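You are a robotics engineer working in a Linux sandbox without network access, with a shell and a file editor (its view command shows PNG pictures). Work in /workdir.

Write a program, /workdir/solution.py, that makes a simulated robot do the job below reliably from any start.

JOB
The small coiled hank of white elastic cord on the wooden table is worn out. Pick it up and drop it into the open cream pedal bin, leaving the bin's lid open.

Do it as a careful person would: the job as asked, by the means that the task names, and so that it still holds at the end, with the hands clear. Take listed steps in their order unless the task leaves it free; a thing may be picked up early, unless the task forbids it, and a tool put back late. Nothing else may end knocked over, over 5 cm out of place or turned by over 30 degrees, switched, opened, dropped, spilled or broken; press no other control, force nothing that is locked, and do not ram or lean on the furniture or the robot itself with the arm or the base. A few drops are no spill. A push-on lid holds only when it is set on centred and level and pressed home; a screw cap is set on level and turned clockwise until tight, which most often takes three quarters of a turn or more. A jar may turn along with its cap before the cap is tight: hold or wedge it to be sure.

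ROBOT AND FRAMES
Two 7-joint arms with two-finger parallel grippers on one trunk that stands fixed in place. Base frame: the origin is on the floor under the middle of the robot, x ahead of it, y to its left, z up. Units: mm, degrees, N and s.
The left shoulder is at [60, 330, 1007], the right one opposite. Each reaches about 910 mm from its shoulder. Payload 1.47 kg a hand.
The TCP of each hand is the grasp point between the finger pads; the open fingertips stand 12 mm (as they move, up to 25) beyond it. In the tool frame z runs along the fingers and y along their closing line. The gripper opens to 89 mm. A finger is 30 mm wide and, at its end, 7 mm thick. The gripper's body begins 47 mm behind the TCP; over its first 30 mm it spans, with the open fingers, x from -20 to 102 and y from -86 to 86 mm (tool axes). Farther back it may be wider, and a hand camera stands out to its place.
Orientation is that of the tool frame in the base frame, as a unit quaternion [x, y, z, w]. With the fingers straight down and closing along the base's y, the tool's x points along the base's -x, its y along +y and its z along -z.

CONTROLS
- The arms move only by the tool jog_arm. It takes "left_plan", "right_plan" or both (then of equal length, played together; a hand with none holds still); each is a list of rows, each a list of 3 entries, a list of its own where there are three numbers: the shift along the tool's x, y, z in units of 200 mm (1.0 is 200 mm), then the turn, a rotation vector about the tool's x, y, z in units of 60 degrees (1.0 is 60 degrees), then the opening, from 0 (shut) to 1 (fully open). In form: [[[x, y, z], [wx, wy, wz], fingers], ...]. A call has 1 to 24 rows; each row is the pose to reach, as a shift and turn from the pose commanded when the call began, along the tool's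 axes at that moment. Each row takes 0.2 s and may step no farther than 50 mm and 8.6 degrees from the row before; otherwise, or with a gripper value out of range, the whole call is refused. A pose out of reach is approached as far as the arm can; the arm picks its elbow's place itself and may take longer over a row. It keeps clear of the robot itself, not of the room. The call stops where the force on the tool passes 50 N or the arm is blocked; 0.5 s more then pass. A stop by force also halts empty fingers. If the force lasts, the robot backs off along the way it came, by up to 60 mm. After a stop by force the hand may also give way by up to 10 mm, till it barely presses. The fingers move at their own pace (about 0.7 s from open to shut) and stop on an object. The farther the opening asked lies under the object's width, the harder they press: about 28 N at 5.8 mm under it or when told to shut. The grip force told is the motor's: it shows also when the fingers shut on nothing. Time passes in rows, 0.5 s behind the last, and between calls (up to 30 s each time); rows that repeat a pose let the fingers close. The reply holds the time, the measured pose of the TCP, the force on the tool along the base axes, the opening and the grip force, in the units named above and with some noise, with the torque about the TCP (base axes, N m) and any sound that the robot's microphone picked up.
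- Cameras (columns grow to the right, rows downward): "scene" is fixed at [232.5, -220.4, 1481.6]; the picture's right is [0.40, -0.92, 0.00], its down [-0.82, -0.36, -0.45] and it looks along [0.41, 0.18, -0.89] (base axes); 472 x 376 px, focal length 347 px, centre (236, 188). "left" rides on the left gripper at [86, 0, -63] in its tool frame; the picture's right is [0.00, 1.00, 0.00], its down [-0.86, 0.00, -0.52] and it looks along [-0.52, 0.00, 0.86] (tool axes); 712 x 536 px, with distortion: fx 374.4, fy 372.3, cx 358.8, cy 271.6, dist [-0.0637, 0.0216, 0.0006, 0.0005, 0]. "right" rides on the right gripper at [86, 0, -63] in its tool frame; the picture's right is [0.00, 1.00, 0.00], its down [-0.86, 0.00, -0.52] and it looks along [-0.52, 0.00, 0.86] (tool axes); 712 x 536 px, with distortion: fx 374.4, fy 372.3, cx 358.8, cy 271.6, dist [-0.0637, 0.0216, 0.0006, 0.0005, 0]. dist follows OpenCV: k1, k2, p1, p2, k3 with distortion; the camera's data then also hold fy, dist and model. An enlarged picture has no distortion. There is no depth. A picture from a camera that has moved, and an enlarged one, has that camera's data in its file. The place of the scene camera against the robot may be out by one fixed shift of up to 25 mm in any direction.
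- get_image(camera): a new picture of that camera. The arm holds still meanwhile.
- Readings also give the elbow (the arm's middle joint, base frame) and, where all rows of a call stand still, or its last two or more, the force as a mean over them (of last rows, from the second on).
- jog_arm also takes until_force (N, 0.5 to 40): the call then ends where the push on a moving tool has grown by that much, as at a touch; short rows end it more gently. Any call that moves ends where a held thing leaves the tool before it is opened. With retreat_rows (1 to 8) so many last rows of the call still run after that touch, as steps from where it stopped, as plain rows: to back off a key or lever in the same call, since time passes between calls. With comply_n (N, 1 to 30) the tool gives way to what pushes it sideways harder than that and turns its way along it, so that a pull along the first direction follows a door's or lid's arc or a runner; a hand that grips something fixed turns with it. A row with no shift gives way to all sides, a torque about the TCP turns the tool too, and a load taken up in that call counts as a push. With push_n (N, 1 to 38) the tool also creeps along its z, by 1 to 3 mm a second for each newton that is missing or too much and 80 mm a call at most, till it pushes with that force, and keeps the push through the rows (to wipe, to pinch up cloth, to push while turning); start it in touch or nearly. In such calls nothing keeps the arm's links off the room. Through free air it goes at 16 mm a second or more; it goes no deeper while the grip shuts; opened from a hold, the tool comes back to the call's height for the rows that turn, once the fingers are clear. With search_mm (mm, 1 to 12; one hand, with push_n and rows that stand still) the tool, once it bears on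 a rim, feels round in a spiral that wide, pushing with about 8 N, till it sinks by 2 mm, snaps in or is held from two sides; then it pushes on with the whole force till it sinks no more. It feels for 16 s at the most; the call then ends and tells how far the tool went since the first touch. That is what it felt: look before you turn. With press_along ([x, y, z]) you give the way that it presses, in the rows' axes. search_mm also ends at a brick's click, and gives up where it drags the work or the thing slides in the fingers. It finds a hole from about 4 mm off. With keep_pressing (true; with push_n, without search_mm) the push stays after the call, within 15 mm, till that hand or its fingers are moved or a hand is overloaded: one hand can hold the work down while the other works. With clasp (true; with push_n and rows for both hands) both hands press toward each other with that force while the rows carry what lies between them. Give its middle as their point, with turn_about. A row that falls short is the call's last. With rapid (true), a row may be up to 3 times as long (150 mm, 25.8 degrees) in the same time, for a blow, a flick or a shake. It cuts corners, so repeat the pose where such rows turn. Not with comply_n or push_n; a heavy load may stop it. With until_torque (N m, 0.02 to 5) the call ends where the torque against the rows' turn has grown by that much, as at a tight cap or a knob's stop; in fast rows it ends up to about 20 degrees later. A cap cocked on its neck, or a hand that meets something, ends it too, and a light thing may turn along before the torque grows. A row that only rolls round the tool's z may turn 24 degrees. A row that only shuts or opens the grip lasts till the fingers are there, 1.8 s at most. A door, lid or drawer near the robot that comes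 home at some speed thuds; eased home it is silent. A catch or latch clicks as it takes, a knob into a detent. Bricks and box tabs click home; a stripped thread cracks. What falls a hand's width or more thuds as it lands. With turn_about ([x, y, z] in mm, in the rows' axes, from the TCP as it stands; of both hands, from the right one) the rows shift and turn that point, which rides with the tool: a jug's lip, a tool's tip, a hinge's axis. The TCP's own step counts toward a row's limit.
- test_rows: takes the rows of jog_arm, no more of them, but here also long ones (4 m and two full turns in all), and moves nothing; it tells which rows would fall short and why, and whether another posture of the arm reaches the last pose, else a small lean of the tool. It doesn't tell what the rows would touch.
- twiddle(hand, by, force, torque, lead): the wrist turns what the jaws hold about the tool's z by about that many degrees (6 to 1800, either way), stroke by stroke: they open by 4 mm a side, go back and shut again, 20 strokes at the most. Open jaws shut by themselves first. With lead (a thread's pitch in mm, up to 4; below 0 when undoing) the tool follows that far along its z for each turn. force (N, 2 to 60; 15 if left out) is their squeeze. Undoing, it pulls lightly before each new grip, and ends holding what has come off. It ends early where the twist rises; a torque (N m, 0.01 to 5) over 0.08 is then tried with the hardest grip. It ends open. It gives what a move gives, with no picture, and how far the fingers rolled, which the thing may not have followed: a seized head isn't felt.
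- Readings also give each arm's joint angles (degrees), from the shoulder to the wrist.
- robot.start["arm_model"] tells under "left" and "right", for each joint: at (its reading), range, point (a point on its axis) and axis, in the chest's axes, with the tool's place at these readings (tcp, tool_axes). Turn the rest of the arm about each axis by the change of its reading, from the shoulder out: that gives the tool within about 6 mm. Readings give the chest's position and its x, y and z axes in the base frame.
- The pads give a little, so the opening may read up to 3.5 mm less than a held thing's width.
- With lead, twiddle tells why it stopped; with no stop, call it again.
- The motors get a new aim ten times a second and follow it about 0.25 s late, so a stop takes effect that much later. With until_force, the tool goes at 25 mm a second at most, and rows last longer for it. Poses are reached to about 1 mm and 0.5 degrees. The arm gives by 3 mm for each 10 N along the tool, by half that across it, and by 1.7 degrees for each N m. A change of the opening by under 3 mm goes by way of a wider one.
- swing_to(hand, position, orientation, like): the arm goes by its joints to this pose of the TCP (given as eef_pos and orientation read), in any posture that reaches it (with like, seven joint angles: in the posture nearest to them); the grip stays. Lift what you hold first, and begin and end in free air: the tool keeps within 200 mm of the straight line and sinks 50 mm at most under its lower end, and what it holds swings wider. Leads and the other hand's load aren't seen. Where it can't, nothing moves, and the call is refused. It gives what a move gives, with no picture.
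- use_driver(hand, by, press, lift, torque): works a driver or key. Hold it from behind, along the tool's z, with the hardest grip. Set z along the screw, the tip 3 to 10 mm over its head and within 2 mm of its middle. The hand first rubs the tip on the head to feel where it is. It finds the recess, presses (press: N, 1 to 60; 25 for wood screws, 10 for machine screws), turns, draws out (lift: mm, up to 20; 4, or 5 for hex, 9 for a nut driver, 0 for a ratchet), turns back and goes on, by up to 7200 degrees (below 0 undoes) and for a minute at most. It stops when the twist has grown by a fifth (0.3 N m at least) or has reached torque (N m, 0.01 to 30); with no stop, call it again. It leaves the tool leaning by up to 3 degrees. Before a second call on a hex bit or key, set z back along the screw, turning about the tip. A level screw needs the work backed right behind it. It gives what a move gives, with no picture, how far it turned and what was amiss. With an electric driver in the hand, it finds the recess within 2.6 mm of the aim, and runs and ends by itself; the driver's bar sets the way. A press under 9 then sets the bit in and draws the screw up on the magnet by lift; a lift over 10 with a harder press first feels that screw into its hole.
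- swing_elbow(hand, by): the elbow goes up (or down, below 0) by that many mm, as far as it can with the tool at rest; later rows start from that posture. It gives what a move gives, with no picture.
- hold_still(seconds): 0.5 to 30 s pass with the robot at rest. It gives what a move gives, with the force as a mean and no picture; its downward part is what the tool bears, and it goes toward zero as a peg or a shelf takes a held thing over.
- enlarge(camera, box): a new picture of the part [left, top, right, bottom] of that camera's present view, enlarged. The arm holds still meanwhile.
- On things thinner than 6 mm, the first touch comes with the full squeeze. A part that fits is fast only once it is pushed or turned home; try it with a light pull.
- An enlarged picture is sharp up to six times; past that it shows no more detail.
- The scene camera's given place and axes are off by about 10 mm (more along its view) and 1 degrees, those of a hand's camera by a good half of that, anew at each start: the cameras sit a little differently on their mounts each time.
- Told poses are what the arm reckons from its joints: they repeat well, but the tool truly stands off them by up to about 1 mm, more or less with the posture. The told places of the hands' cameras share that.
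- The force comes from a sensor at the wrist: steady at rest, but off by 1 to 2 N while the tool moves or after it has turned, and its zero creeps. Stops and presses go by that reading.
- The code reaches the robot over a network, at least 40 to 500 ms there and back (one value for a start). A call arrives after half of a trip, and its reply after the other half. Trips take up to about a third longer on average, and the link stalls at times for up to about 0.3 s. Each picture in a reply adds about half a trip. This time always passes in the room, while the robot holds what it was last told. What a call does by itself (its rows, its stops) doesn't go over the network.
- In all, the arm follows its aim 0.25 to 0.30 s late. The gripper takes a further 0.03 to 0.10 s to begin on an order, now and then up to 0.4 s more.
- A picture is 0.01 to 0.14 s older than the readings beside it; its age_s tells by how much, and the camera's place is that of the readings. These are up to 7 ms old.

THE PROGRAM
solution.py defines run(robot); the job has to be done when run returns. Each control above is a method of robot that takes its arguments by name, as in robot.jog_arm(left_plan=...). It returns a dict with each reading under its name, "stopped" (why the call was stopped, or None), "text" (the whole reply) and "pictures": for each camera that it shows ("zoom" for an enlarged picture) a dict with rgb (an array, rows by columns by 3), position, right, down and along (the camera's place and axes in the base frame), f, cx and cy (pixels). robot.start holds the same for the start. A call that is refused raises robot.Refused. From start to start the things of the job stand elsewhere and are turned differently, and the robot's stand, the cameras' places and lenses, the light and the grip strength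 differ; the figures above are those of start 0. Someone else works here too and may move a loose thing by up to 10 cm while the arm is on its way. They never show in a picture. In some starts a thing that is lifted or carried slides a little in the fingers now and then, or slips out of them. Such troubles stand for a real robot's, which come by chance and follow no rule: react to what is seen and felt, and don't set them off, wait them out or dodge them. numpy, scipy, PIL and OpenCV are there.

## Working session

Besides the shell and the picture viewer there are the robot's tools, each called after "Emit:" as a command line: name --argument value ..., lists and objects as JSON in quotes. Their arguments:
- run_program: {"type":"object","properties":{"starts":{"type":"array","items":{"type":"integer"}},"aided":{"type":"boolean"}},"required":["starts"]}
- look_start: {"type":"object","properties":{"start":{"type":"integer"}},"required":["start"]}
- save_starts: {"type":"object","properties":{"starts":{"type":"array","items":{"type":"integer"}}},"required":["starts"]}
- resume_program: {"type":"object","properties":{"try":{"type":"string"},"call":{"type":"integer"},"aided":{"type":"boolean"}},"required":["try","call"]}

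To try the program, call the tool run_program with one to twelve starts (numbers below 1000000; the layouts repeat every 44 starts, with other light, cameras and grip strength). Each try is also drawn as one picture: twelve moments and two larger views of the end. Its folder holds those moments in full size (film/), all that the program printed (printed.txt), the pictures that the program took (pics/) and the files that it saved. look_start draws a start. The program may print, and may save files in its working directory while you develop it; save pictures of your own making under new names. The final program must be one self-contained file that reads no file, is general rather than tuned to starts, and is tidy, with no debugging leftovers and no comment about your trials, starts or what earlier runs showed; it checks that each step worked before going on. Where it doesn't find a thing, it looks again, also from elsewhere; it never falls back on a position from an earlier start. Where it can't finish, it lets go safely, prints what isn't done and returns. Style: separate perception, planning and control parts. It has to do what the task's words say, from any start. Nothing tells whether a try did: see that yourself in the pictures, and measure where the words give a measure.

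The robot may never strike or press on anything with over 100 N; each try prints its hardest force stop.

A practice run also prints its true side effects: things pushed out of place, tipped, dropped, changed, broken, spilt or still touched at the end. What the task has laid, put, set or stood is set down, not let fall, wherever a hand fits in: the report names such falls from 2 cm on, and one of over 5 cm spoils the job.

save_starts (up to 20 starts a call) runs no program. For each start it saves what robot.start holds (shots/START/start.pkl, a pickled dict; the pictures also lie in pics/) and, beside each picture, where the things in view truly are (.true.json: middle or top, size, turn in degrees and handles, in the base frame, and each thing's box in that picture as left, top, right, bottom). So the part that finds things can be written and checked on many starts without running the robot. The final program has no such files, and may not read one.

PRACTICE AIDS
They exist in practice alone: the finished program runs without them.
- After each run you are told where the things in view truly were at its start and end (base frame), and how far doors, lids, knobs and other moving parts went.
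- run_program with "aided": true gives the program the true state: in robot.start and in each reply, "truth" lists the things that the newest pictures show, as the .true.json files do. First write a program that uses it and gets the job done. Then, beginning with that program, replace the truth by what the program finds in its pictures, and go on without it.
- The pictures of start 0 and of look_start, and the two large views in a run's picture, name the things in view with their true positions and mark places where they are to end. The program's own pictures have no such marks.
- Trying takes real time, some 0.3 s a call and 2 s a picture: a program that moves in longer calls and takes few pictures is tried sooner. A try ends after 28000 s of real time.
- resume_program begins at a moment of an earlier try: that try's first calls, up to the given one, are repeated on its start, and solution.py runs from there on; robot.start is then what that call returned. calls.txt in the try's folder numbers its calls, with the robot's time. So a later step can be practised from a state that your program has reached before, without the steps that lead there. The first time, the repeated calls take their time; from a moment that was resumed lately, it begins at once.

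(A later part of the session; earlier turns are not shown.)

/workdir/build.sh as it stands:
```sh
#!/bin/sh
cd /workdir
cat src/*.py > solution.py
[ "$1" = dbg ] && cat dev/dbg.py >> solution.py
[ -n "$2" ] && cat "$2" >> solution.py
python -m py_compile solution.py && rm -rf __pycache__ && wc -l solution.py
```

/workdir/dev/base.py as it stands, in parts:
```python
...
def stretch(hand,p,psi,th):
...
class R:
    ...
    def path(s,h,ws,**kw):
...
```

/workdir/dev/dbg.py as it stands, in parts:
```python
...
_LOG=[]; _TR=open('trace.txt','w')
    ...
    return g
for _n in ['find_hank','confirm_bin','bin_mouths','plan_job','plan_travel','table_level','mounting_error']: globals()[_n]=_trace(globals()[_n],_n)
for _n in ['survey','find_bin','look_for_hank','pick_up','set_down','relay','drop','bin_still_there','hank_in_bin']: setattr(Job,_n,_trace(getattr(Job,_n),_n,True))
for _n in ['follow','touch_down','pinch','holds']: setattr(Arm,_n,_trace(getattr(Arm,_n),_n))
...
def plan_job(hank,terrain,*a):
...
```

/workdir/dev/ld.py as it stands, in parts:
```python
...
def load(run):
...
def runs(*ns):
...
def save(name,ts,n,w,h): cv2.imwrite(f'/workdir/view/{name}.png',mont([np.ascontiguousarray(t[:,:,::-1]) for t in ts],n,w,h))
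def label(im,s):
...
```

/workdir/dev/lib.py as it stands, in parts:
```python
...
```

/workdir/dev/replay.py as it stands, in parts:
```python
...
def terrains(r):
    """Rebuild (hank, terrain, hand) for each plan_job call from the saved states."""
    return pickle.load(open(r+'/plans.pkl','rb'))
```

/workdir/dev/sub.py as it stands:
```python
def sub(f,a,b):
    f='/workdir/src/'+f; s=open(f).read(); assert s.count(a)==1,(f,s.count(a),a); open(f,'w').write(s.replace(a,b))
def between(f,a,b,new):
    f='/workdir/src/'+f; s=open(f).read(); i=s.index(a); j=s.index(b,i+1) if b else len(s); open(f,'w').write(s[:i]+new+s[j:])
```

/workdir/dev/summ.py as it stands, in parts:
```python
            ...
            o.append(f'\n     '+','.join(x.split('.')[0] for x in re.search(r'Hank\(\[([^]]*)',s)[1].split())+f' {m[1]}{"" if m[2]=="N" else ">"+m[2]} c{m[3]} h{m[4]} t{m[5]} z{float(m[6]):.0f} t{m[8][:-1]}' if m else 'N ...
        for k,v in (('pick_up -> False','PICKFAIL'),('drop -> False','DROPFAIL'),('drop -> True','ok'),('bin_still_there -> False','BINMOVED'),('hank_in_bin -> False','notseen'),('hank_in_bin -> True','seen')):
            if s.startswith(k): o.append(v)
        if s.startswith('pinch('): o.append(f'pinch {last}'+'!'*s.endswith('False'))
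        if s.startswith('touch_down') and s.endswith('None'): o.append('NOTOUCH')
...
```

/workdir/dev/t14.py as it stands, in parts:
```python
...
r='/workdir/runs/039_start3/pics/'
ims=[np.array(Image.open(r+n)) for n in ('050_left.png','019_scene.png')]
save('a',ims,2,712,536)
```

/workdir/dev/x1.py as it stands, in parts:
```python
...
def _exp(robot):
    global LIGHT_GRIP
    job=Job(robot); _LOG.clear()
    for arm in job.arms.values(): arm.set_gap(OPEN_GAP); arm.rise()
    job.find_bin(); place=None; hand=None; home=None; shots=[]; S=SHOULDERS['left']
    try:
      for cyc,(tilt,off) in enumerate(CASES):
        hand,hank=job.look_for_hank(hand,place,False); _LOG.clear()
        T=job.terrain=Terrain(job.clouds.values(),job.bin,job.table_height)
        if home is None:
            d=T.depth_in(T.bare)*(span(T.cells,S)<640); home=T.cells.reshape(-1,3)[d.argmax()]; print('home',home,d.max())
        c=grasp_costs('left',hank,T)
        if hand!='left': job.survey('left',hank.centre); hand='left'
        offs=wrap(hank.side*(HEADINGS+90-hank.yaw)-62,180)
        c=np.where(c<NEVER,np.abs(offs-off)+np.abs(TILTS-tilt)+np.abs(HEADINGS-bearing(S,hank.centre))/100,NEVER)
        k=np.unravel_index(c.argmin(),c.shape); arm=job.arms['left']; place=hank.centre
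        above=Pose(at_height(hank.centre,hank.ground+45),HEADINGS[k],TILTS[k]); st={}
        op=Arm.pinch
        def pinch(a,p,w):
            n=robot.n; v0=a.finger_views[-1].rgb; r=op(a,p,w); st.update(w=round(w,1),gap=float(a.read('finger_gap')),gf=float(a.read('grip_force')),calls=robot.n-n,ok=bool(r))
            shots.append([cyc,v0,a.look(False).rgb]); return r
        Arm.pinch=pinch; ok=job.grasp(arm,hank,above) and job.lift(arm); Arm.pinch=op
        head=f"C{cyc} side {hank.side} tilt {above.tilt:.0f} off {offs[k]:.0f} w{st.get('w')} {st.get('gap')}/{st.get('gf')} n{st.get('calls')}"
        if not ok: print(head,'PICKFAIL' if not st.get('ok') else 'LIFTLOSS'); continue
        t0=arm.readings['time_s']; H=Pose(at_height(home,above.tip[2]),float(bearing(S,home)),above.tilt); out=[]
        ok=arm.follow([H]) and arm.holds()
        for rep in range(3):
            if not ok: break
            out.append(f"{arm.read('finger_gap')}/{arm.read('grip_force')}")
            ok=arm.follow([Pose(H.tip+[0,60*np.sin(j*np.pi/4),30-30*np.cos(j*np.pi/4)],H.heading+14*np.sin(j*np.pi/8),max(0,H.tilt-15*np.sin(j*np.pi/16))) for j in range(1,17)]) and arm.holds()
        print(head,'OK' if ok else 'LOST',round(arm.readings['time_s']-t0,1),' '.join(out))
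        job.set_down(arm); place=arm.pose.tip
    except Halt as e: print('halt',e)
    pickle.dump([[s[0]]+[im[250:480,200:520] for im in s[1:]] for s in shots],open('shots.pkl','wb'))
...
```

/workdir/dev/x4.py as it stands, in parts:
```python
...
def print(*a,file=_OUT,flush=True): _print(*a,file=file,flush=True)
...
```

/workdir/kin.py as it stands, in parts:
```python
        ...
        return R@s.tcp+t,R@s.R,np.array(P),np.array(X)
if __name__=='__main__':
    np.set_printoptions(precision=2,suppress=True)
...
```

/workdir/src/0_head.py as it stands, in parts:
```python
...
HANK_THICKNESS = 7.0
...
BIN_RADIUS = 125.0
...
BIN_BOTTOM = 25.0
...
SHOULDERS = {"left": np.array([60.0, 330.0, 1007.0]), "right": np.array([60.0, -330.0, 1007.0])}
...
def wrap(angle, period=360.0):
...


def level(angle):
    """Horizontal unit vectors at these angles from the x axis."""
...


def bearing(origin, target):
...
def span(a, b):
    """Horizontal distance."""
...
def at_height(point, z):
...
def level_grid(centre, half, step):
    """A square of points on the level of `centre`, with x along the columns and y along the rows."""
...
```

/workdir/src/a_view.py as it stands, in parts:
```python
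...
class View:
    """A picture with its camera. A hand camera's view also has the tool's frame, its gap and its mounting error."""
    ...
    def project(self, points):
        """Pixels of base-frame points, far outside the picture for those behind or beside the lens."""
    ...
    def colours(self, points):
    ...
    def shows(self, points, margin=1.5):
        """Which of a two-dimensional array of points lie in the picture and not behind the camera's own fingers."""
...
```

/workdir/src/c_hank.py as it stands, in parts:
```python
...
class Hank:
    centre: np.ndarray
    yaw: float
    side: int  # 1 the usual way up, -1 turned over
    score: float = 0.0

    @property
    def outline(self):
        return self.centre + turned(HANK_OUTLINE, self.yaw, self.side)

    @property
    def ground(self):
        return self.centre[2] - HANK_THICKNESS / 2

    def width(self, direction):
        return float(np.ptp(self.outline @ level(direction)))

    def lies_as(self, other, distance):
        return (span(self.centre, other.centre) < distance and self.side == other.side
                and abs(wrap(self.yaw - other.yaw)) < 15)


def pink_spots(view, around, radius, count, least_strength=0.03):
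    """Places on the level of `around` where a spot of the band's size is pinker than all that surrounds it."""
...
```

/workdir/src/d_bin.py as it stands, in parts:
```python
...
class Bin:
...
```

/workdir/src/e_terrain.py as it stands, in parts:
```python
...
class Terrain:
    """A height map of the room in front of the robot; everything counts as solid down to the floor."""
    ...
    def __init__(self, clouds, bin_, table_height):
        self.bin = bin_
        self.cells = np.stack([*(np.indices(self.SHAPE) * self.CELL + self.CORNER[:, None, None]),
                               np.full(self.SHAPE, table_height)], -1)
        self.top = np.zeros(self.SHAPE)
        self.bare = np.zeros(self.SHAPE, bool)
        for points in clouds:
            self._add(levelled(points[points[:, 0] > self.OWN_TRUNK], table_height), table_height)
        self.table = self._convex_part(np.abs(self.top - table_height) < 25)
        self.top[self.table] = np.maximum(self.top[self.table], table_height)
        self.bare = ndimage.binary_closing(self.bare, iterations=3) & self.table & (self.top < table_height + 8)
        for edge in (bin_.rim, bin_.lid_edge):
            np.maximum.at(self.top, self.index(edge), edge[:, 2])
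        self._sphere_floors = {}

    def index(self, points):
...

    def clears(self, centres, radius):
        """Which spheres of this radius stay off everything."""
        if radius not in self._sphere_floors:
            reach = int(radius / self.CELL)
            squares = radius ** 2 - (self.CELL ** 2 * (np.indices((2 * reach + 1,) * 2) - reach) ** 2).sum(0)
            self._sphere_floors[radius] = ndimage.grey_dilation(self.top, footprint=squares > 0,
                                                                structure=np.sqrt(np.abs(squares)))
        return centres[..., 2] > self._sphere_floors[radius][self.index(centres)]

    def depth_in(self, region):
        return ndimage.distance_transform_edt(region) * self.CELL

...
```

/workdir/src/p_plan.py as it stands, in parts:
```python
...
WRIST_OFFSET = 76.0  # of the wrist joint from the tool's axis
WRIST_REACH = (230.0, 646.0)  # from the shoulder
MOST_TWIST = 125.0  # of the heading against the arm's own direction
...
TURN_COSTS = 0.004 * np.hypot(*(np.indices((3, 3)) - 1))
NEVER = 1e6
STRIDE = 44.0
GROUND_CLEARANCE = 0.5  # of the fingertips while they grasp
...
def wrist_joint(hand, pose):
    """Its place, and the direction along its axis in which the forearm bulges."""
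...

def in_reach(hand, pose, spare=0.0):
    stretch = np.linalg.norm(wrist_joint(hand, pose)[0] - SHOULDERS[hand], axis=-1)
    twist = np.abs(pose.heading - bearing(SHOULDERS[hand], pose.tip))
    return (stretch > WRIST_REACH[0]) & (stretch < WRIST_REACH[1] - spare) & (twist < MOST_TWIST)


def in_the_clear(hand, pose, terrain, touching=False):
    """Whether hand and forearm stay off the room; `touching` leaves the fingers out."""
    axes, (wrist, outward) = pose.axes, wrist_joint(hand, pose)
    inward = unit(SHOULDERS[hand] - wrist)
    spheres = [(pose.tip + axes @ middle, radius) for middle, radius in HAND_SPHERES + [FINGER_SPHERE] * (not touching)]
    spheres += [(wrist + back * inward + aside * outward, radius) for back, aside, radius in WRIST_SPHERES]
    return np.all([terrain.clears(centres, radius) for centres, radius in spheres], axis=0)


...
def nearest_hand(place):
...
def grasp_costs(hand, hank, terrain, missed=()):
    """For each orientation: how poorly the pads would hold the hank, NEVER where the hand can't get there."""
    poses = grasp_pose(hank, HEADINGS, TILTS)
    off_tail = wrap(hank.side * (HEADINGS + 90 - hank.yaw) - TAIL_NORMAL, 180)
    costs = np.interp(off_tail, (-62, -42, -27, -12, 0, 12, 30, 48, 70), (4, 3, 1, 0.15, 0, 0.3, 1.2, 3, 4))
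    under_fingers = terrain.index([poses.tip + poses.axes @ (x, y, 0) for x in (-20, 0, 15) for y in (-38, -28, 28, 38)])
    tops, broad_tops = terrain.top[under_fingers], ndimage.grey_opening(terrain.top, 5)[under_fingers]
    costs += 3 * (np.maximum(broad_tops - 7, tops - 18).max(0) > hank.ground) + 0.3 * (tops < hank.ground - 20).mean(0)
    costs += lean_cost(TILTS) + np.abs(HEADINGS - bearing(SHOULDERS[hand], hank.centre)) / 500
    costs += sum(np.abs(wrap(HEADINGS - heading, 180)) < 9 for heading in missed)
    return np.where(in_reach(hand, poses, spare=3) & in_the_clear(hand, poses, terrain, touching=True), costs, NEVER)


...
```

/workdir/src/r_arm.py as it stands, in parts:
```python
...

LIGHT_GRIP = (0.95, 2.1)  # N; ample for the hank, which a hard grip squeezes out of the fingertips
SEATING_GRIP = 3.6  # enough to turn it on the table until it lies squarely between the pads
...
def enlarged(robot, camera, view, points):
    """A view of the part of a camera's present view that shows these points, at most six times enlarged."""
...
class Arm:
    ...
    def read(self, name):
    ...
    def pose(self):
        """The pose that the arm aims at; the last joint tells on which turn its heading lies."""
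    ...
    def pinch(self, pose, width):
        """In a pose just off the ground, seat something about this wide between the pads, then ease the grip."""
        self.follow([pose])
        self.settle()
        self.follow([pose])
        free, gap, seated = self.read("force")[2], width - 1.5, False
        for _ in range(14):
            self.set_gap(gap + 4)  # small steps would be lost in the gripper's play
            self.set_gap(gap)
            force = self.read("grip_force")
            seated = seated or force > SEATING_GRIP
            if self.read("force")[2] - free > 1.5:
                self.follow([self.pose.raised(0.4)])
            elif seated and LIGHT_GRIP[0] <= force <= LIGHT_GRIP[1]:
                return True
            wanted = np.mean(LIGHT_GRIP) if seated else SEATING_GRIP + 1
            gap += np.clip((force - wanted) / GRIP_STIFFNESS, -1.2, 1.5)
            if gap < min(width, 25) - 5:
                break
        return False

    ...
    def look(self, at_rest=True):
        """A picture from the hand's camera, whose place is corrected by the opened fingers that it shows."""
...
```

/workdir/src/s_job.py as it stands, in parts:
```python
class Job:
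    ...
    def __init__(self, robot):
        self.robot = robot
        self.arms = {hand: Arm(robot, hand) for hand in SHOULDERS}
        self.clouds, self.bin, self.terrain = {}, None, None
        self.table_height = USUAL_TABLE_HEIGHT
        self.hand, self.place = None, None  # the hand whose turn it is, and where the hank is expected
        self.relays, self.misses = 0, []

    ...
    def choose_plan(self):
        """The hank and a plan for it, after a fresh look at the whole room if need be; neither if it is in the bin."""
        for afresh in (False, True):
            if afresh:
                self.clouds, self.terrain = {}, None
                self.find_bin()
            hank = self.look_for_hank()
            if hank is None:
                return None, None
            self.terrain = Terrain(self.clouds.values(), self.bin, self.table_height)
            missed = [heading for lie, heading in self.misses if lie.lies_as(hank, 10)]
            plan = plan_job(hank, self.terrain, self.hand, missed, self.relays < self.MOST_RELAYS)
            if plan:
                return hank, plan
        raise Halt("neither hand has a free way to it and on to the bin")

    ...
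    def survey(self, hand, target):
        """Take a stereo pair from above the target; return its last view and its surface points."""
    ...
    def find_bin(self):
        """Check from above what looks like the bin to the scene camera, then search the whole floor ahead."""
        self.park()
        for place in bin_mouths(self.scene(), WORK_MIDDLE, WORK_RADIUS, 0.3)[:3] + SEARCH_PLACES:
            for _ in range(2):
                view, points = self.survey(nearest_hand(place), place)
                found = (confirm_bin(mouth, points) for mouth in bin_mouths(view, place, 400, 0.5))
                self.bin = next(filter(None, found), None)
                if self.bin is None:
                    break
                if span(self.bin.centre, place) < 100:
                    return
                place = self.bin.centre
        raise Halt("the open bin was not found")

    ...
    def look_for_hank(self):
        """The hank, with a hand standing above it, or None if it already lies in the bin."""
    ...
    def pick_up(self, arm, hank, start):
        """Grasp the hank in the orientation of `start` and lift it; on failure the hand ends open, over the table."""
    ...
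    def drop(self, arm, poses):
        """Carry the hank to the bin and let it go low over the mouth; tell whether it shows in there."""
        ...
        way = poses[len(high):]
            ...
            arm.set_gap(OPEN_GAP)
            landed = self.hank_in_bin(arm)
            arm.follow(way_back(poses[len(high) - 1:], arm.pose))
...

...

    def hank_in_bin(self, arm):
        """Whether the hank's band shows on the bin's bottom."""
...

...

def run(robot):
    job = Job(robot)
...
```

```bash
cd /workdir && awk '/^drop\(/{p=1} /^look_for_hank\(/{p=0} p' runs/040_start49/trace.txt | grep -v "mounting" | cut -c1-190 | sed 's/el \[.*\]//; s/jog_arm//' | head -30; ls runs/040_start49/pics | grep zoom.png | tr '\n' ' '; grep confirm_bin runs/040_start49/trace.txt
```

```text
drop(left, [29: ..Pose([ 374. -224.  380.] -24 10)]) ...
    #63 t101.4  left n21 [370.3, -224.5, 691.4] ask 23.3 gap 24.0 gf 2.2 F [0.2, -0.4, -0.2]   
  follow(left, [21: ..Pose([ 374.  -224.   667.4] -24 10)]) -> True
  holds(left) -> True
  bin_still_there(left) ...
    #64 get_image {'camera': 'left'} 
    bin_mouths([ 374. -224.  345.], 150, 0.4) -> [[ 374. -224.  345.]]
  bin_still_there -> True
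    #65 t103.6  left n7 [372.7, -226.0, 406.7] ask 23.3 gap 24.0 gf 2.1 F [0.3, -1.3, 0.7]   
  follow(left, [7: ..Pose([ 374. -224.  380.] -24 10)]) -> True
  holds(left) -> True
  #66 t105.2  left n3 [371.7, -222.9, 403.4] ask 55.0 gap 54.8 gf 0.1 F [-0.1, -0.1, -0.4] 
  hank_in_bin(left) ...
    #67 t107.0 hold_still left n0 [371.7, -222.9, 403.4] ask 0.0 gap 54.8 gf 0.0 F [-0.1, 0.0, -0.3]   
    #68 get_image {'camera': 'left'} 
    #69 enlarge {'camera': 'left', 'box': [166, 33, 539, 313]} 
  hank_in_bin -> False
    #70 t109.8  left n8 [369.0, -221.1, 692.2] ask 55.0 gap 54.8 gf 0.1 F [-0.1, 0.1, 0.0]   
  follow(left, [8: ..Pose([ 374.  -224.   667.4] -24 10)]) -> True
  survey(right, [ 374. -224.  345.]) ...
    plan_travel(left, Pose([ 374.  -224.   667.4] -24 10), Pose([ 349.3 -180.5 1075. ] -60 30)) -> [11: ..Pose([ 349.3 -180.5 1075. ] -60 30)]
      #71 t112.7  left n11 [341.3, -167.6, 1096.6] ask 55.0 gap 54.8 gf 0.1 F [-0.3, -0.1, 0.1]   
    follow(left, [11: ..Pose([ 349.3 -180.5 1075. ] -60 30)]) -> True
    #72 t115.9 swing_to left n0 [330.9, 599.5, 1100.7] ask 0.0 gap 54.8 gf 0.0 F [-0.1, -0.4, -0.2]   
    #73 t118.1 swing_to right n0 [360.2, -196.6, 1096.6] ask 0.0 gap 54.8 gf 0.1 F [-0.3, 0.0, 0.5]   
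    #74 t120.0 hold_still right n0 [360.5, -197.0, 1096.9] ask 0.0 gap 54.8 gf 0.1 F [-0.4, -0.1, 0.4]   
    #75 get_image {'camera': 'right'} 
      #76 t121.3  right n2 [379.8, -254.4, 1097.4] ask 55.0 gap 54.8 gf 0.1 F [-0.5, -0.3, 0.2]   
    follow(right, [Pose([ 391.7 -249.7 1075. ] 19 30)]) -> True
    #77 t123.1 hold_still right n0 [379.4, -253.5, 1097.4] ask 0.0 gap 54.8 gf 0.1 F [-0.5, -0.1, 0.3]   
017_zoom.png 085_zoom.png 099_zoom.png 119_zoom.png 122_zoom.png 123_zoom.png 124_zoom.png 125_zoom.png 126_zoom.png 127_zoom.png   confirm_bin([ 374. -224.  345.], arr(174253, 3)) -> Bin([ 374. -224.  345.] 0.0)
```

View /workdir/runs/040_start49/film.png

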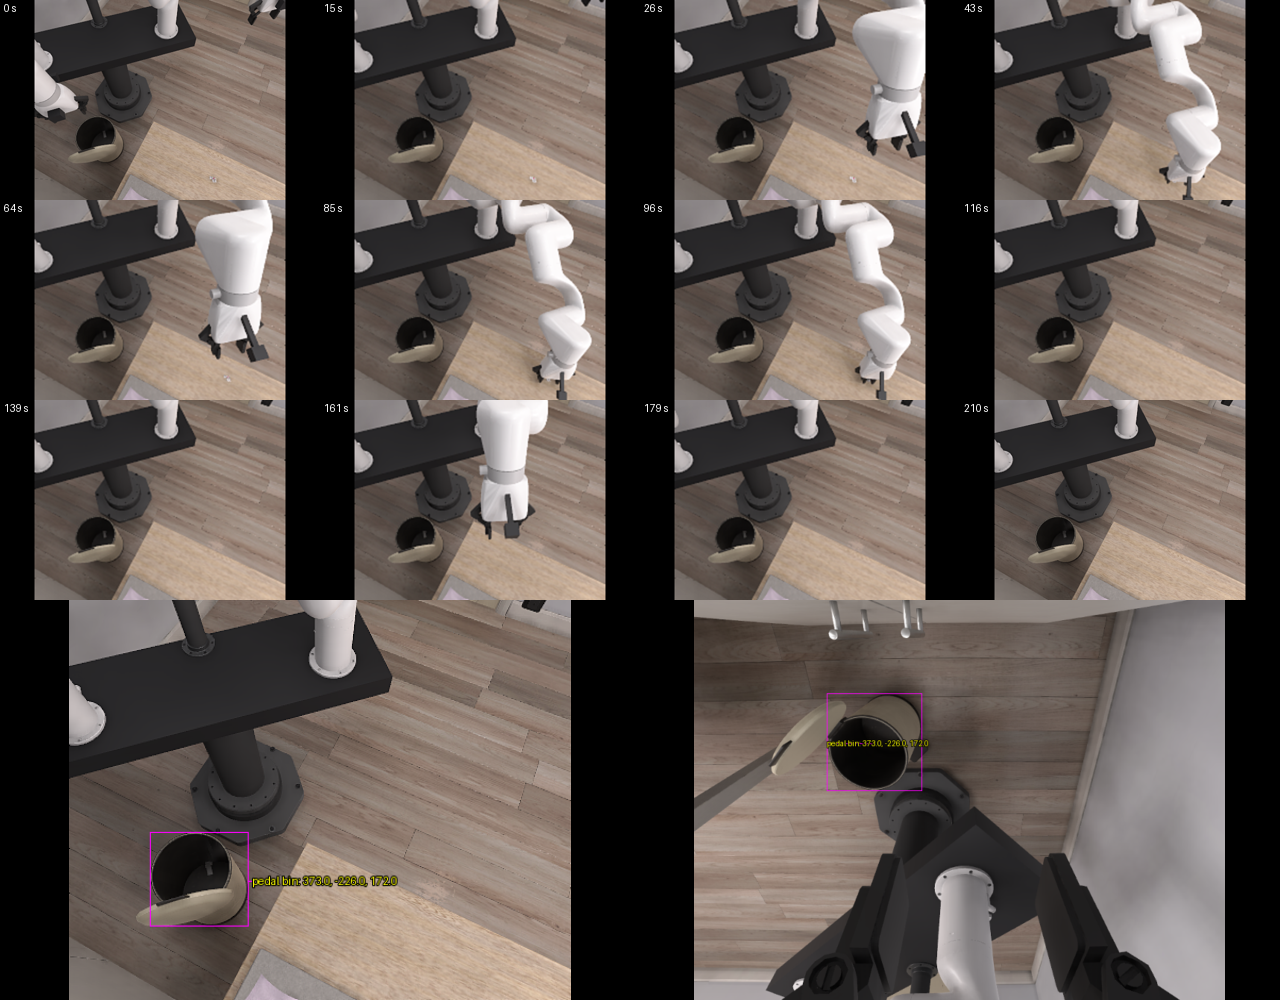

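```bash
cd /workdir/dev && cat > t15.py <<'E'
from lib import *
r=sys.argv[1]; c=np.array([float(x) for x in sys.argv[2].split(',')]+[28.5])
L=pickle.load(open(r+'/log.pkl','rb')); ims=[]
for e in L:
    if e[1]=='enlarge' and e[2]['camera']!='scene':
        v=View(e[3]['pictures']['zoom']); im=(255*(v.rgb/255.)**.5).astype(np.uint8)
        for p in v.project(c+125*level(np.arange(0,360,10.))): cv2.circle(im,(int(p[0]),int(p[1])),2,(0,255,0),-1)
        ims.append(label(im,e[0]))
save('a',ims,3,560,420)
E
python t15.py ../runs/040_start49 374,-224
```

```text
(no output)
```

View /workdir/view/a.png

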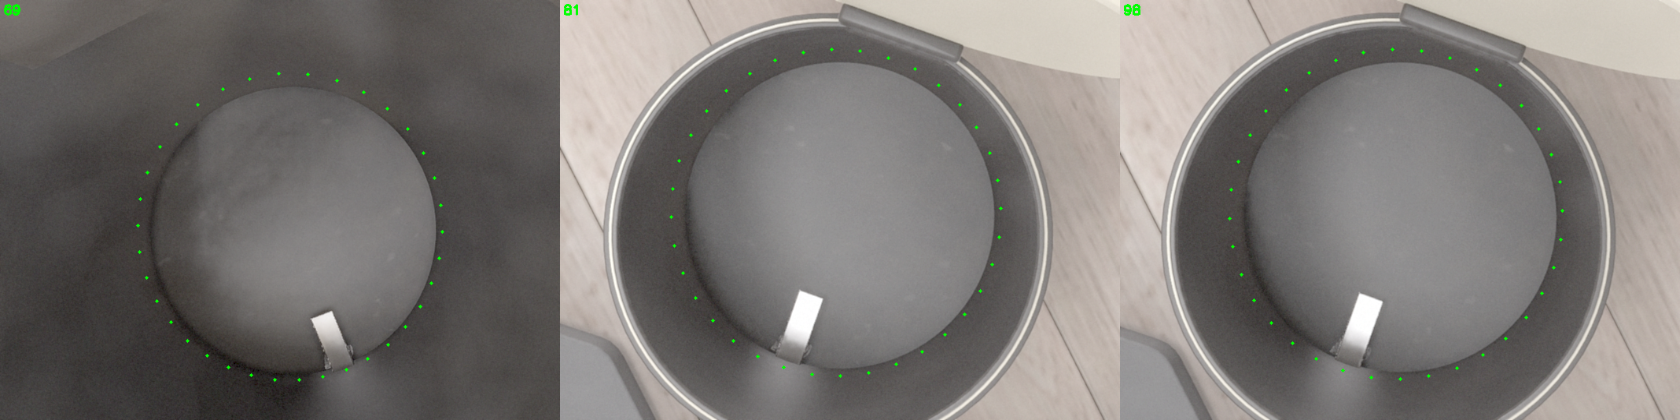

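```bash
cd /workdir/dev && cat > t16.py <<'E'
from lib import *
from multiprocessing import Pool
def getT(p):
    T=Terrain.__new__(Terrain); T.__dict__.update(p['terrain']); T.bin=Bin(**p['bin']); T._sphere_floors={}; T._limits={}
    return T
def one(a):
    i,r=a; P=pickle.load(open(r+'/plans.pkl','rb')); p=P[0]; T=getT(p); h0=Hank(**p['hank']); rng=np.random.default_rng(i)
    # erase the hank's own bump
    m=(span(T.cells,h0.centre)<30)&(T.top<h0.ground+15); T.top[m]=h0.ground; T.bare[m]=True
    o=[];n=0
    for k in range(40):
        c=h0.centre+rng.uniform(50,100)*level(rng.uniform(0,360))
        if T.depth_in(T.table)[T.index(c)]<25 or T.top[T.index(c)]>h0.ground+8: continue
        h=Hank(c,h0.yaw+rng.uniform(-25,25),1); n+=1
        g=min(grasp_costs(hd,h,T).min() for hd in SHOULDERS)
        d=min(span(c,s) for s in SHOULDERS.values())
        if g>=NEVER: o.append(f'X{d:.0f}')
        elif plan_job(h,T,'left',[],True) is None: o.append(f'P{d:.0f}')
        elif g>3: o.append(f'g{d:.0f}')
    return f'{i} {h0.centre} n{n} '+' '.join(o)
if __name__=='__main__':
    with Pool(2) as pool:
        for s in pool.imap(one,runs(*map(int,sys.argv[1:]))): print(s,flush=True)
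E
time python t16.py 35 40
```

```text
3 [462.6 632.6 750.4] n39 X583 X573 X572 X583 g551 X578
6 [716.6 155.2 754.2] n29 
17 [902.2 285.1 753.7] n39 X892 X898 X890 X911 X893 X889 X895 X895 X919 X911 X908 X888 X914 X915 X891 X909
19 [795.5 102.9 760.9] n26 g840 g814 g836 g813 g815 g812 g850 g816 g839 g822
22 [833.3 255.4 750.4] n27 g847 g829 g828 g857 g870 g868 g835 g866 g835 g846 g826 g864 g846
24 [717.5  99.9 754. ] n29 
25 [825.2  96.8 750.8] n31 g856 g865 g794 g830 g860 g809 g856 g839 g867 g821 g869 g848 g788
27 [760.6  63.1 742.6] n27 g792 g788 g736 g804
28 [782.5 125.2 752.9] n24 g830 g827 g815 g806 g770
29 [744.2   6.3 754.7] n34 g825 g838
44 [698.   70.1 750.7] n15 
45 [671.8 309.  753.1] n40 X690 X679 X662 X694
46 [625.6 -38.5 751.9] n13 g671 g725 g720 g697
47 [460.7 636.5 752.6] n40 X587 X553 X576 X567 X565 X557 X555 X571
48 [759.7  86.7 745.7] n37 
49 [822.7 251.7 748.3] n40 
51 [787.  119.8 750.7] n18 
52 [730.8 211.3 749.5] n21 
53 [747.9 153.6 748.1] n36 
54 [744.6  80.9 756.5] n22 
55 [596.1 326.6 747.9] n25 
56 [816.6 287.  750.9] n24 
real	5m19.266s
user	10m26.587s
sys	0m1.555s
```

```bash
cd /workdir/dev && cat > t17.py <<'E'
from t16 import *
r='/workdir/runs/040_start47'; P=pickle.load(open(r+'/plans.pkl','rb')); p=P[1]; T=getT(p); h=Hank(**p['hank'])
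i,j=T.index(h.centre); print(h)
print('    ',' '.join(f'{int(T.cells[i,jj,1]):3d}' for jj in range(j-6,j+14)))
for ii in range(i-3,i+14): print(int(T.cells[ii,j,0]),' '.join(f'{int(T.top[ii,jj]-h.ground):3d}' for jj in range(j-6,j+14)))
from PIL import Image
import os
names=sorted(n for n in os.listdir(r+'/pics') if n.endswith('left.png'))
print(names)
save('a',[np.array(Image.open(r+'/pics/'+n)) for n in names[5:7]]+[np.array(Image.open(f)) for f in sorted(glob.glob(r+'/film/*'))[4:5]],3,600,450)
E
python t17.py
```

```text
Hank(centre=array([471.7, 693.9, 751.3]), yaw=310, side=1, score=0.7916797995567322)
     630 640 650 660 670 680 690 700 710 720 730 740 750 760 770 780 790 800 810 820
440   2   1   1   1   0   1   0   0   2   4   1   1   1   0   0   0   3   3   2   2
450   9   9   7   1   0   0   1   2   1   0   0   0   0   0   1   0   0   1   1   2
460  10   9   9   1   0   0  14   9   1   0   0   0   0   0   0   0   0   0   2   1
470  10  10   8   1   1   2  18  12   5   4   0   0   0   0   0   0   1   1   2   0
480   6   3   1   0   0   2   9  13   5   1   0   0   0   0   4   1   3   2   0   2
490   1   1   2   0   0   1   2   0   1   0   0   1   0   0   2   0   2   1   1   1
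500   2   0   0   0   0   0   0   0 190 189   0   2   1   1   2   2   2   2   2   0
510   2   0   0   0   0   0   1   0 195 196   0   0   0   0   0   2   3   3   3   1
520   1   0   1   0   0   0   0 195 193 195 188   0   0   0   1   8   8   8   3   2
530   1   1   0   0   0   2 188 196 194   1 187 182 169   1   0  11  10  11  32   6
540   0   0   0   0   3   2   0 189 191 186   0 172 166   3   3   8  10  10  30  19
550   1   0   0   0   1   0   0   0 178 183 163 163 159   2   8  10  16  16  13  16
560   0   0   0   1   1   0   1   2   5 173   1 162 157 151  14  17  16  17  52  39
570   0   0   0   1   0   0   2   2   2   6   6   7 152 149 140 132 127  45  53  25
580   1   0   2   2   0   1   0   2   4   4   1   7  36 137 138 132 129 121  47   0
590   0   0   3   4   3   7   1   5   7   7  13  11  37 130 134 131 128 119 111   0
600   0   5   4   4   7   7   5   6  10  15  14  17  22  27 133  39  40   0   0   0
['000_left.png', '023_left.png', '027_left.png', '031_left.png', '035_left.png', '039_left.png', '044_left.png', '048_left.png', '062_left.png', '066_left.png', '069_left.png', '073_left.png']
```

View /workdir/view/a.png

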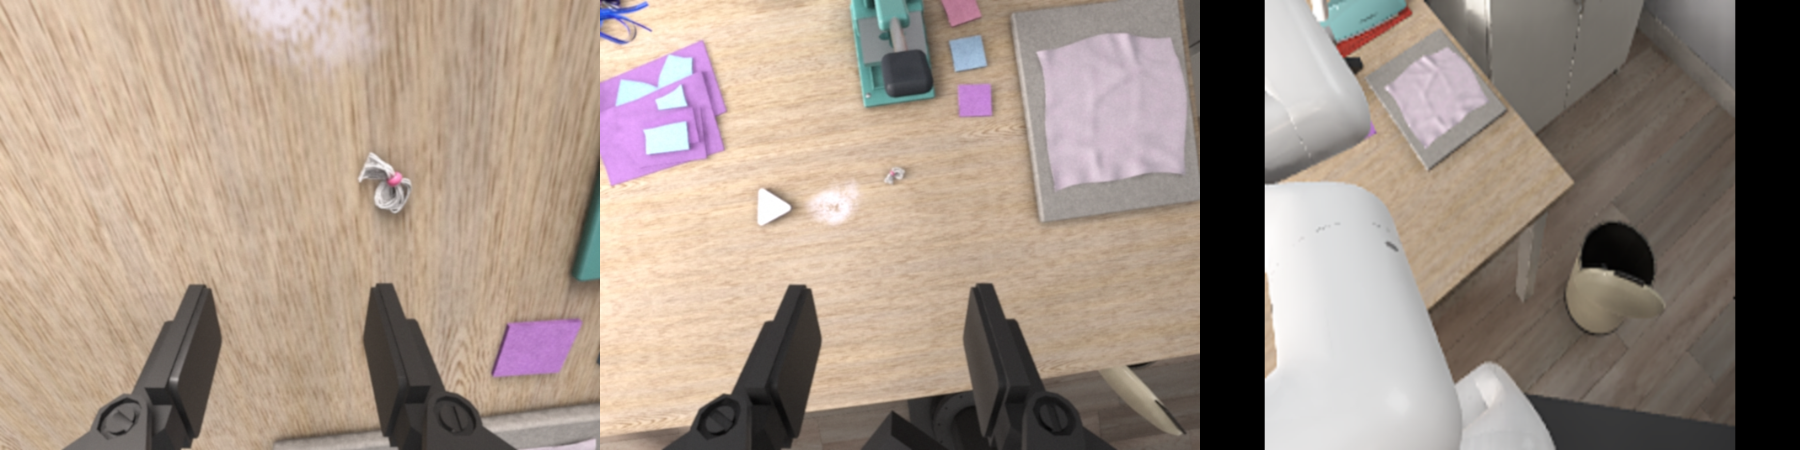

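```bash
cd /workdir/dev && cat > t18.py <<'E'
import t16
from t16 import *
import lib
oc=Terrain.clears
def one(a):
    i,r=a; P=pickle.load(open(r+'/plans.pkl','rb')); p=P[0]; T=getT(p); h0=Hank(**p['hank']); rng=np.random.default_rng(i)
    m=(span(T.cells,h0.centre)<30)&(T.top<h0.ground+15); T.top[m]=h0.ground; T.bare[m]=True
    o=[];n=0; high=T.cells[T.top>h0.ground+100]
    for k in range(150):
        c=h0.centre+rng.uniform(50,100)*level(rng.uniform(0,360))
        if T.depth_in(T.table)[T.index(c)]<25 or h0.ground+8<T.top[T.index(c)]<h0.ground+100: continue
        h=Hank(c,h0.yaw+rng.uniform(-25,25),1); n+=1; res=''
        for slack in (0,10,15,20):
            Terrain.clears=lambda s,c,r:oc(s,c,r-slack)
            g=min(grasp_costs(hd,h,T).min() for hd in SHOULDERS)
            if g<NEVER: break
        else: slack='X'
        if slack: o.append((int(span(high,c).min()),slack))
    return f'{i} n{n} '+' '.join(f'{d}:{s}' for d,s in sorted(o,key=lambda x:x[0]))
if __name__=='__main__':
    with Pool(2) as pool:
        for s in pool.imap(one,[x for x in runs(35,40) if x[0] in (3,45,47)]): print(s,flush=True)
E
time python t18.py; python - <<'E'
import pickle
s=pickle.load(open('/workdir/shots/0/start.pkl','rb'))
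m=s['arm_model']['left']; print(type(m), [ (j['range']) for j in (m['joints'] if 'joints' in m else m) if isinstance(j,dict)])
E
```

```text
3 n150 1:X 4:X 4:X 4:X 5:X 5:X 10:X 10:X 13:X 14:20 16:20 17:20 18:20 18:20 22:15 22:15 22:15 22:15 24:15 25:15 26:15 26:15 26:15 29:10 29:15 34:10 36:10 37:10
45 n150 2:X 6:X 7:X 9:X 10:X 12:X 13:X 15:X 17:20 21:15 23:15 27:15 29:15 31:10 32:10 33:10 35:10 36:10 36:10 39:10
47 n150 2:X 4:X 6:X 10:X 11:X 11:X 13:X 15:20 16:20 16:20 20:15 21:15 23:15 23:15 25:15 25:15 25:15 26:15 26:15 28:10 29:15 31:10 36:10 36:10 38:10 39:10 40:10
<class 'dict'> []
real	0m5.998s
user	0m8.776s
sys	0m0.077s
```

```bash
cd /workdir && cat > /tmp/ed5.py <<'E'
import sys; sys.path.insert(0,'/workdir/dev')
from sub import *
between('e_terrain.py','    def clears(','    def depth_in(','''    def _lowest_centres(self, radius):
        if radius not in self._sphere_floors:
            reach = int(radius / self.CELL)
            squares = radius ** 2 - (self.CELL ** 2 * (np.indices((2 * reach + 1,) * 2) - reach) ** 2).sum(0)
            self._sphere_floors[radius] = ndimage.grey_dilation(self.top, footprint=squares > 0,
                                                                structure=np.sqrt(np.abs(squares)))
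        return self._sphere_floors[radius]

    def clears(self, centres, radius):
        """Which spheres of this radius stay off everything; round the tight spot they give up most of their margin."""
        cells = self.index(centres)
        clear = centres[..., 2] > self._lowest_centres(radius)[cells]
        if self.tight_spot is not None:
            clear |= (span(centres, self.tight_spot) < 100) & (centres[..., 2] > self._lowest_centres(radius - 15)[cells])
        return clear

''')
sub('e_terrain.py','        self.bin = bin_\n','        self.bin, self.tight_spot = bin_, None\n')
sub('p_plan.py','WRIST_REACH = (230.0, 646.0)','WRIST_REACH = (230.0, 647.0)')
between('p_plan.py','def in_reach(','def in_the_clear','''def stretch(hand, pose):
    return np.linalg.norm(wrist_joint(hand, pose)[0] - SHOULDERS[hand], axis=-1)


def in_reach(hand, pose, spare=0.0):
    length, twist = stretch(hand, pose), np.abs(pose.heading - bearing(SHOULDERS[hand], pose.tip))
    return (length > WRIST_REACH[0]) & (length < WRIST_REACH[1] - spare) & (twist < MOST_TWIST)


''')
sub('p_plan.py','''    return np.where(in_reach(hand, poses, spare=3) & in''','''    costs += np.interp(stretch(hand, poses) - WRIST_REACH[1], (-10, 0), (0, 0.5))
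    return np.where(in_reach(hand, poses) & in''')
sub('s_job.py','''            plan = plan_job(hank, self.terrain, self.hand, missed, self.relays < self.MOST_RELAYS)
            if plan:
                return hank, plan
''','''            for self.terrain.tight_spot in (None, hank.centre):
                plan = plan_job(hank, self.terrain, self.hand, missed, self.relays < self.MOST_RELAYS)
                if plan:
                    return hank, plan
''')
# bin check
sub('d_bin.py','''    @property
    def lid_edge(self):''','''    @property
    def bottom(self):
        return at_height(self.centre, BIN_BOTTOM + HANK_THICKNESS / 2)

    @property
    def lid_edge(self):''')
open('/workdir/src/d_bin.py','a').write('''def band_shows_in(bin_, view):
    return len(pink_spots(view, bin_.bottom, BIN_RADIUS, 1, least_strength=0.18)) > 0


def cord_has_come_into(bin_, before, after):
    """Whether something bright has appeared on the bin's bottom between two views from one place."""
    grid = level_grid(bin_.bottom, BIN_RADIUS, 1.0)
    old, new = (cv2.GaussianBlur(np.log(view.colours(grid).mean(2) + 8), (0, 0), 1.0) for view in (before, after))
    inside = (span(grid, bin_.bottom) < BIN_RADIUS - 5) & before.shows(grid) & after.shows(grid)
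    gain = new - cv2.dilate(old, np.ones((5, 5))) - np.median(new - old)
    return np.count_nonzero(inside & (gain > 0.3)) > 12


''')
between('s_job.py','    def hank_in_bin(','def run(','''    def bin_bottom(self, arm):
        return enlarged(self.robot, arm.hand, arm.look(), level_grid(self.bin.bottom, BIN_RADIUS, BIN_RADIUS))

    def look_into_bin(self):
        hand = nearest_hand(self.bin.centre)
        self.survey(hand, self.bin.centre)
        return self.bin_bottom(self.arms[hand])

    def shows_in_bin(self):
        """Whether the hank shows from above, by its band or, if the pedal's bar hides that, by its white cord."""
        view = self.look_into_bin()
        return band_shows_in(self.bin, view) or cord_has_come_into(self.bin, self.empty_bin, view)


''')
sub('s_job.py','landed = self.hank_in_bin(arm)','landed = band_shows_in(self.bin, self.bin_bottom(arm))')
sub('s_job.py','''                if span(self.bin.centre, place) < 100:
                    return
''','''                if span(self.bin.centre, place) < 100:
                    self.empty_bin = self.look_into_bin()
                    return
''')
sub('s_job.py','self.clouds, self.bin, self.terrain = {}, None, None','self.clouds, self.terrain, self.bin, self.empty_bin = {}, None, None, None')
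E
python /tmp/ed5.py && tail -c 300 src/c_hank.py | cat -A | tail -4 && python - <<'E'
s=open('/workdir/dev/dbg.py').read()
s=s.replace(",'hank_in_bin']",",'shows_in_bin']").replace("'table_level','mounting_error']","'table_level','band_shows_in','cord_has_come_into']")
open('/workdir/dev/dbg.py','w').write(s)
s=open('/workdir/dev/summ.py').read()
s=s.replace("('hank_in_bin -> False','notseen'),('hank_in_bin -> True','seen')","('shows_in_bin -> False','notinbin')").replace("        if s.startswith('pinch(')","        if s.startswith(('band_shows','cord_has')): o.append(s[:4]+'+-'[s.endswith('False')])\n        if s.startswith('pinch(')")
open('/workdir/dev/summ.py','w').write(s)
s=open('/workdir/dev/t16.py').read().replace("T._limits={}","T.tight_spot=None"); open('/workdir/dev/t16.py','w').write(s)
s=open('/workdir/dev/x1.py').read()
s=s.replace("ok=job.grasp(arm,hank,above) and job.lift(arm)","ok=job.pick_up(arm,hank,above)").replace("hand,hank=job.look_for_hank(hand,place,False); _LOG.clear()","job.hand,job.place=hand,place; hank=job.look_for_hank(); hand=job.hand; _LOG.clear()\n        if place is not None and span(place,hank.centre)>20: print('   moved',int(span(place,hank.centre)))")
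s=s.replace("range(3):","range(1):").replace("c=np.where(c<NEVER,np.abs(offs-off)+","c=np.where(c<NEVER,np.abs(wrap(offs-off,180))+")
s=s[:s.index('CASES=[')]+'CASES=[(45,o) for o in (0,45,60,75,90,-75,-60,-45)]+[(30,o) for o in (-60,-75,90,75,60,45)]\n'
s=s.replace("if not ok: print(head,'PICKFAIL' if not st.get('ok') else 'LIFTLOSS'); continue","if not ok: print(head,'PICKFAIL' if not st.get('ok') else 'LIFTLOSS'); continue")
open('/workdir/dev/x1.py','w').write(s)
E
./build.sh dbg dev/x1.py
```

```text
    fits = [fit_hank(view, spot) for spot in pink_spots(view, around, radius, 4)]$
    return max((hank for hank in fits if hank.score > least_score), key=lambda hank: hank.score, default=None)$
$
$
1224 solution.py
```

Emit:
run_program --starts '[11,20,55]'

```text
start 11: the program ran to its end; ended at 752 s after 491 calls; force stops 0; side effects: none; picture: runs/041_start11/film.png
truly, at the start (base frame, mm): elastic cord hank middle [600.0, 325.0, 753.0], turned 13.0 degrees; pedal bin middle [514.0, -362.0, 172.0], turned 134.0 degrees
truly, at the end (base frame, mm): elastic cord hank middle [681.0, 320.0, 752.0], turned -139.0 degrees; pedal bin middle [514.0, -362.0, 172.0], turned 134.0 degrees; cotton square middle [925.0, 84.0, 763.0], its own corners [[821.0, 185.0, 764.0], [819.0, -8.0, 763.0], [1017.0, -11.0, 763.0], [1018.0, 182.0, 763.0]], 100% lying open; wool pressing mat middle [930.0, 88.0, 756.0], turned -90.0 degrees

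start 20: the program ran to its end; ended at 830 s after 512 calls; force stops 0; side effects: none; picture: runs/041_start20/film.png
truly, at the start (base frame, mm): elastic cord hank middle [735.0, 221.0, 753.0], turned -144.0 degrees; pedal bin middle [501.0, -143.0, 172.0], turned 117.0 degrees; sponge middle [875.0, -479.0, 816.0]
truly, at the end (base frame, mm): elastic cord hank middle [640.0, 102.0, 753.0], turned 126.0 degrees; pedal bin middle [501.0, -143.0, 172.0], turned 117.0 degrees; cotton square middle [961.0, -64.0, 763.0], its own corners [[959.0, 81.0, 764.0], [822.0, -54.0, 763.0], [958.0, -196.0, 763.0], [1097.0, -60.0, 763.0]], 100% lying open; wool pressing mat middle [967.0, -65.0, 756.0], turned -135.0 degrees

start 55: the program ran to its end; ended at 720 s after 484 calls; force stops 0; side effects: none; picture: runs/041_start55/film.png
truly, at the start (base frame, mm): elastic cord hank middle [600.0, 325.0, 753.0], turned 13.0 degrees; pedal bin middle [514.0, -362.0, 172.0], turned 134.0 degrees
truly, at the end (base frame, mm): elastic cord hank middle [680.0, 417.0, 753.0], turned 168.0 degrees; pedal bin middle [514.0, -362.0, 172.0], turned 134.0 degrees; cotton square middle [925.0, 84.0, 763.0], its own corners [[821.0, 185.0, 764.0], [819.0, -8.0, 763.0], [1017.0, -11.0, 763.0], [1018.0, 182.0, 763.0]], 100% lying open; wool pressing mat middle [930.0, 88.0, 756.0], turned -90.0 degrees
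```

```bash
cd /workdir && cat runs/041_*/res.txt | sed 's/side //; s/tilt /t/; s/ off / o/' | cut -c1-60
```

```text
home [690.  320.  750.3] 150.0
C0 1 t45 o-2 w26.2 25.2/2.1 n11 OK 7.0 25.2/2.3
C1 1 t45 o46 wNone None/None nNone PICKFAIL
   moved 52
C2 1 t45 o62 w18.4 18.4/0.4 n31 PICKFAIL
C3 1 t45 o74 w18.5 18.4/1.8 n25 OK 7.6 18.4/2.4
C4 1 t45 o-90 w21.6 18.0/0.1 n9 PICKFAIL
C5 1 t45 o-78 w25.7 20.8/0.7 n11 PICKFAIL
C6 1 t45 o-58 w29.6 21.6/0.8 n17 PICKFAIL
C7 1 t45 o-44 w31.1 31.2/1.3 n9 OK 7.0 31.2/1.0
C8 1 t30 o-62 w29.6 22.4/1.2 n20 LIFTLOSS
   moved 21
C9 -1 t30 o-76 w25.7 20.4/0.0 n11 PICKFAIL
C10 -1 t30 o-88 w21.6 18.0/0.9 n9 PICKFAIL
C11 -1 t30 o76 w18.4 18.4/2.0 n25 OK 7.5 18.0/2.2
C12 -1 t30 o62 w18.5 18.4/1.9 n13 OK 5.9 18.4/2.6
C13 -1 t30 o44 w21.4 18.4/1.9 n11 PICKFAIL
home [650.  100.  746.8] 41.23105625617661
C0 1 t45 o-2 w26.2 25.7/1.7 n11 OK 5.5 25.7/2.8
C1 1 t45 o44 w21.4 19.1/1.8 n21 OK 7.0 19.1/1.9
C2 1 t45 o58 w19.3 18.5/1.7 n11 OK 6.1 18.5/1.9
C3 1 t45 o74 w18.4 18.5/2.1 n15 OK 5.1 18.5/2.5
C4 1 t45 o-88 w21.1 17.5/0.4 n9 PICKFAIL
C5 1 t45 o-76 w25.1 20.8/0.7 n11 PICKFAIL
C6 1 t45 o-60 w29.6 20.8/0.1 n17 PICKFAIL
C7 1 t45 o-46 w30.9 21.1/0.9 n19 PICKFAIL
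C8 1 t30 o-60 w29.6 21.1/0.1 n17 PICKFAIL
C9 1 t30 o-76 w25.1 20.1/0.0 n11 PICKFAIL
C10 1 t30 o88 w19.6 18.8/1.9 n21 OK 7.4 18.5/2.3
C11 1 t30 o76 w18.4 18.5/1.7 n13 OK 5.4 18.5/1.9
C12 1 t30 o58 w18.9 18.5/1.3 n9 OK 6.2 18.5/0.9
C13 1 t30 o48 w21.2 18.8/2.5 n31 PICKFAIL
home [690.  420.  746.2] 138.92443989449805
C0 1 t45 o-2 wNone None/None nNone PICKFAIL
   moved 61
C1 1 t45 o46 w21.4 17.2/0.5 n11 PICKFAIL
C2 1 t45 o62 w18.5 18.0/1.7 n13 OK 5.1 18.0/1.9
C3 1 t45 o72 w18.5 17.6/1.0 n11 OK 5.9 17.6/0.5
C4 1 t45 o-88 w21.6 18.0/0.3 n9 PICKFAIL
C5 1 t45 o-74 w25.7 20.8/0.4 n11 PICKFAIL
C6 1 t45 o-58 w29.9 19.6/0.1 n19 PICKFAIL
C7 1 t45 o-44 w31.1 30.4/1.3 n13 LOST 9.1 30.4/1.5
   moved 63
C8 1 t30 o-58 w30.4 20.8/0.0 n19 PICKFAIL
C9 1 t30 o-74 w26.3 20.8/2.2 n13 PICKFAIL
C10 1 t30 o88 w20.6 19.2/2.0 n11 OK 6.7 19.2/1.7
C11 1 t30 o74 w18.4 18.0/1.6 n31 OK 6.5 18.0/2.0
C12 1 t30 o58 w18.4 18.4/2.0 n13 OK 5.7 18.4/2.7
C13 1 t30 o48 w21.4 19.2/1.8 n19 OK 5.7 19.2/1.8
```

```bash
cd /workdir && cat > /tmp/ed6.py <<'E'
import sys; sys.path.insert(0,'/workdir/dev')
from sub import *
sub('p_plan.py','''    costs = np.interp(off_tail, (-62, -42, -27, -12, 0, 12, 30, 48, 70), (4, 3, 1, 0.15, 0, 0.3, 1.2, 3, 4))
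''','''    costs = np.interp(off_tail, *SEAT_COSTS.T)
''')
sub('p_plan.py','''NEVER = 1e6
''','''# How poorly the hank sits between the pads, by the angle of their closing line from the tail's normal.
SEAT_COSTS = np.array([(-90, 3.4), (-75, 4.2), (-60, 4.2), (-44, 2.6), (-28, 1.0), (-12, 0.15), (0, 0.0), (12, 0.3),
                       (30, 1.3), (45, 2.6), (58, 2.1), (76, 2.1), (90, 3.4)])
NEVER = 1e6
''')
sub('r_arm.py','LIGHT_GRIP = (0.95, 2.1)','LIGHT_GRIP = (0.95, 1.9)')
sub('r_arm.py','''        for _ in range(14):
''','''        for attempt in range(16):
''')
sub('r_arm.py','elif seated and LIGHT_GRIP[0] <= force <= LIGHT_GRIP[1]:','elif seated and LIGHT_GRIP[0] <= force <= LIGHT_GRIP[1] + 0.07 * attempt:')
sub('r_arm.py','if gap < min(width, 25) - 5:','if gap < np.clip(width - 6, 14.5, 20):')
E
python /tmp/ed6.py; ./build.sh dbg
```

```text
1185 solution.py
```

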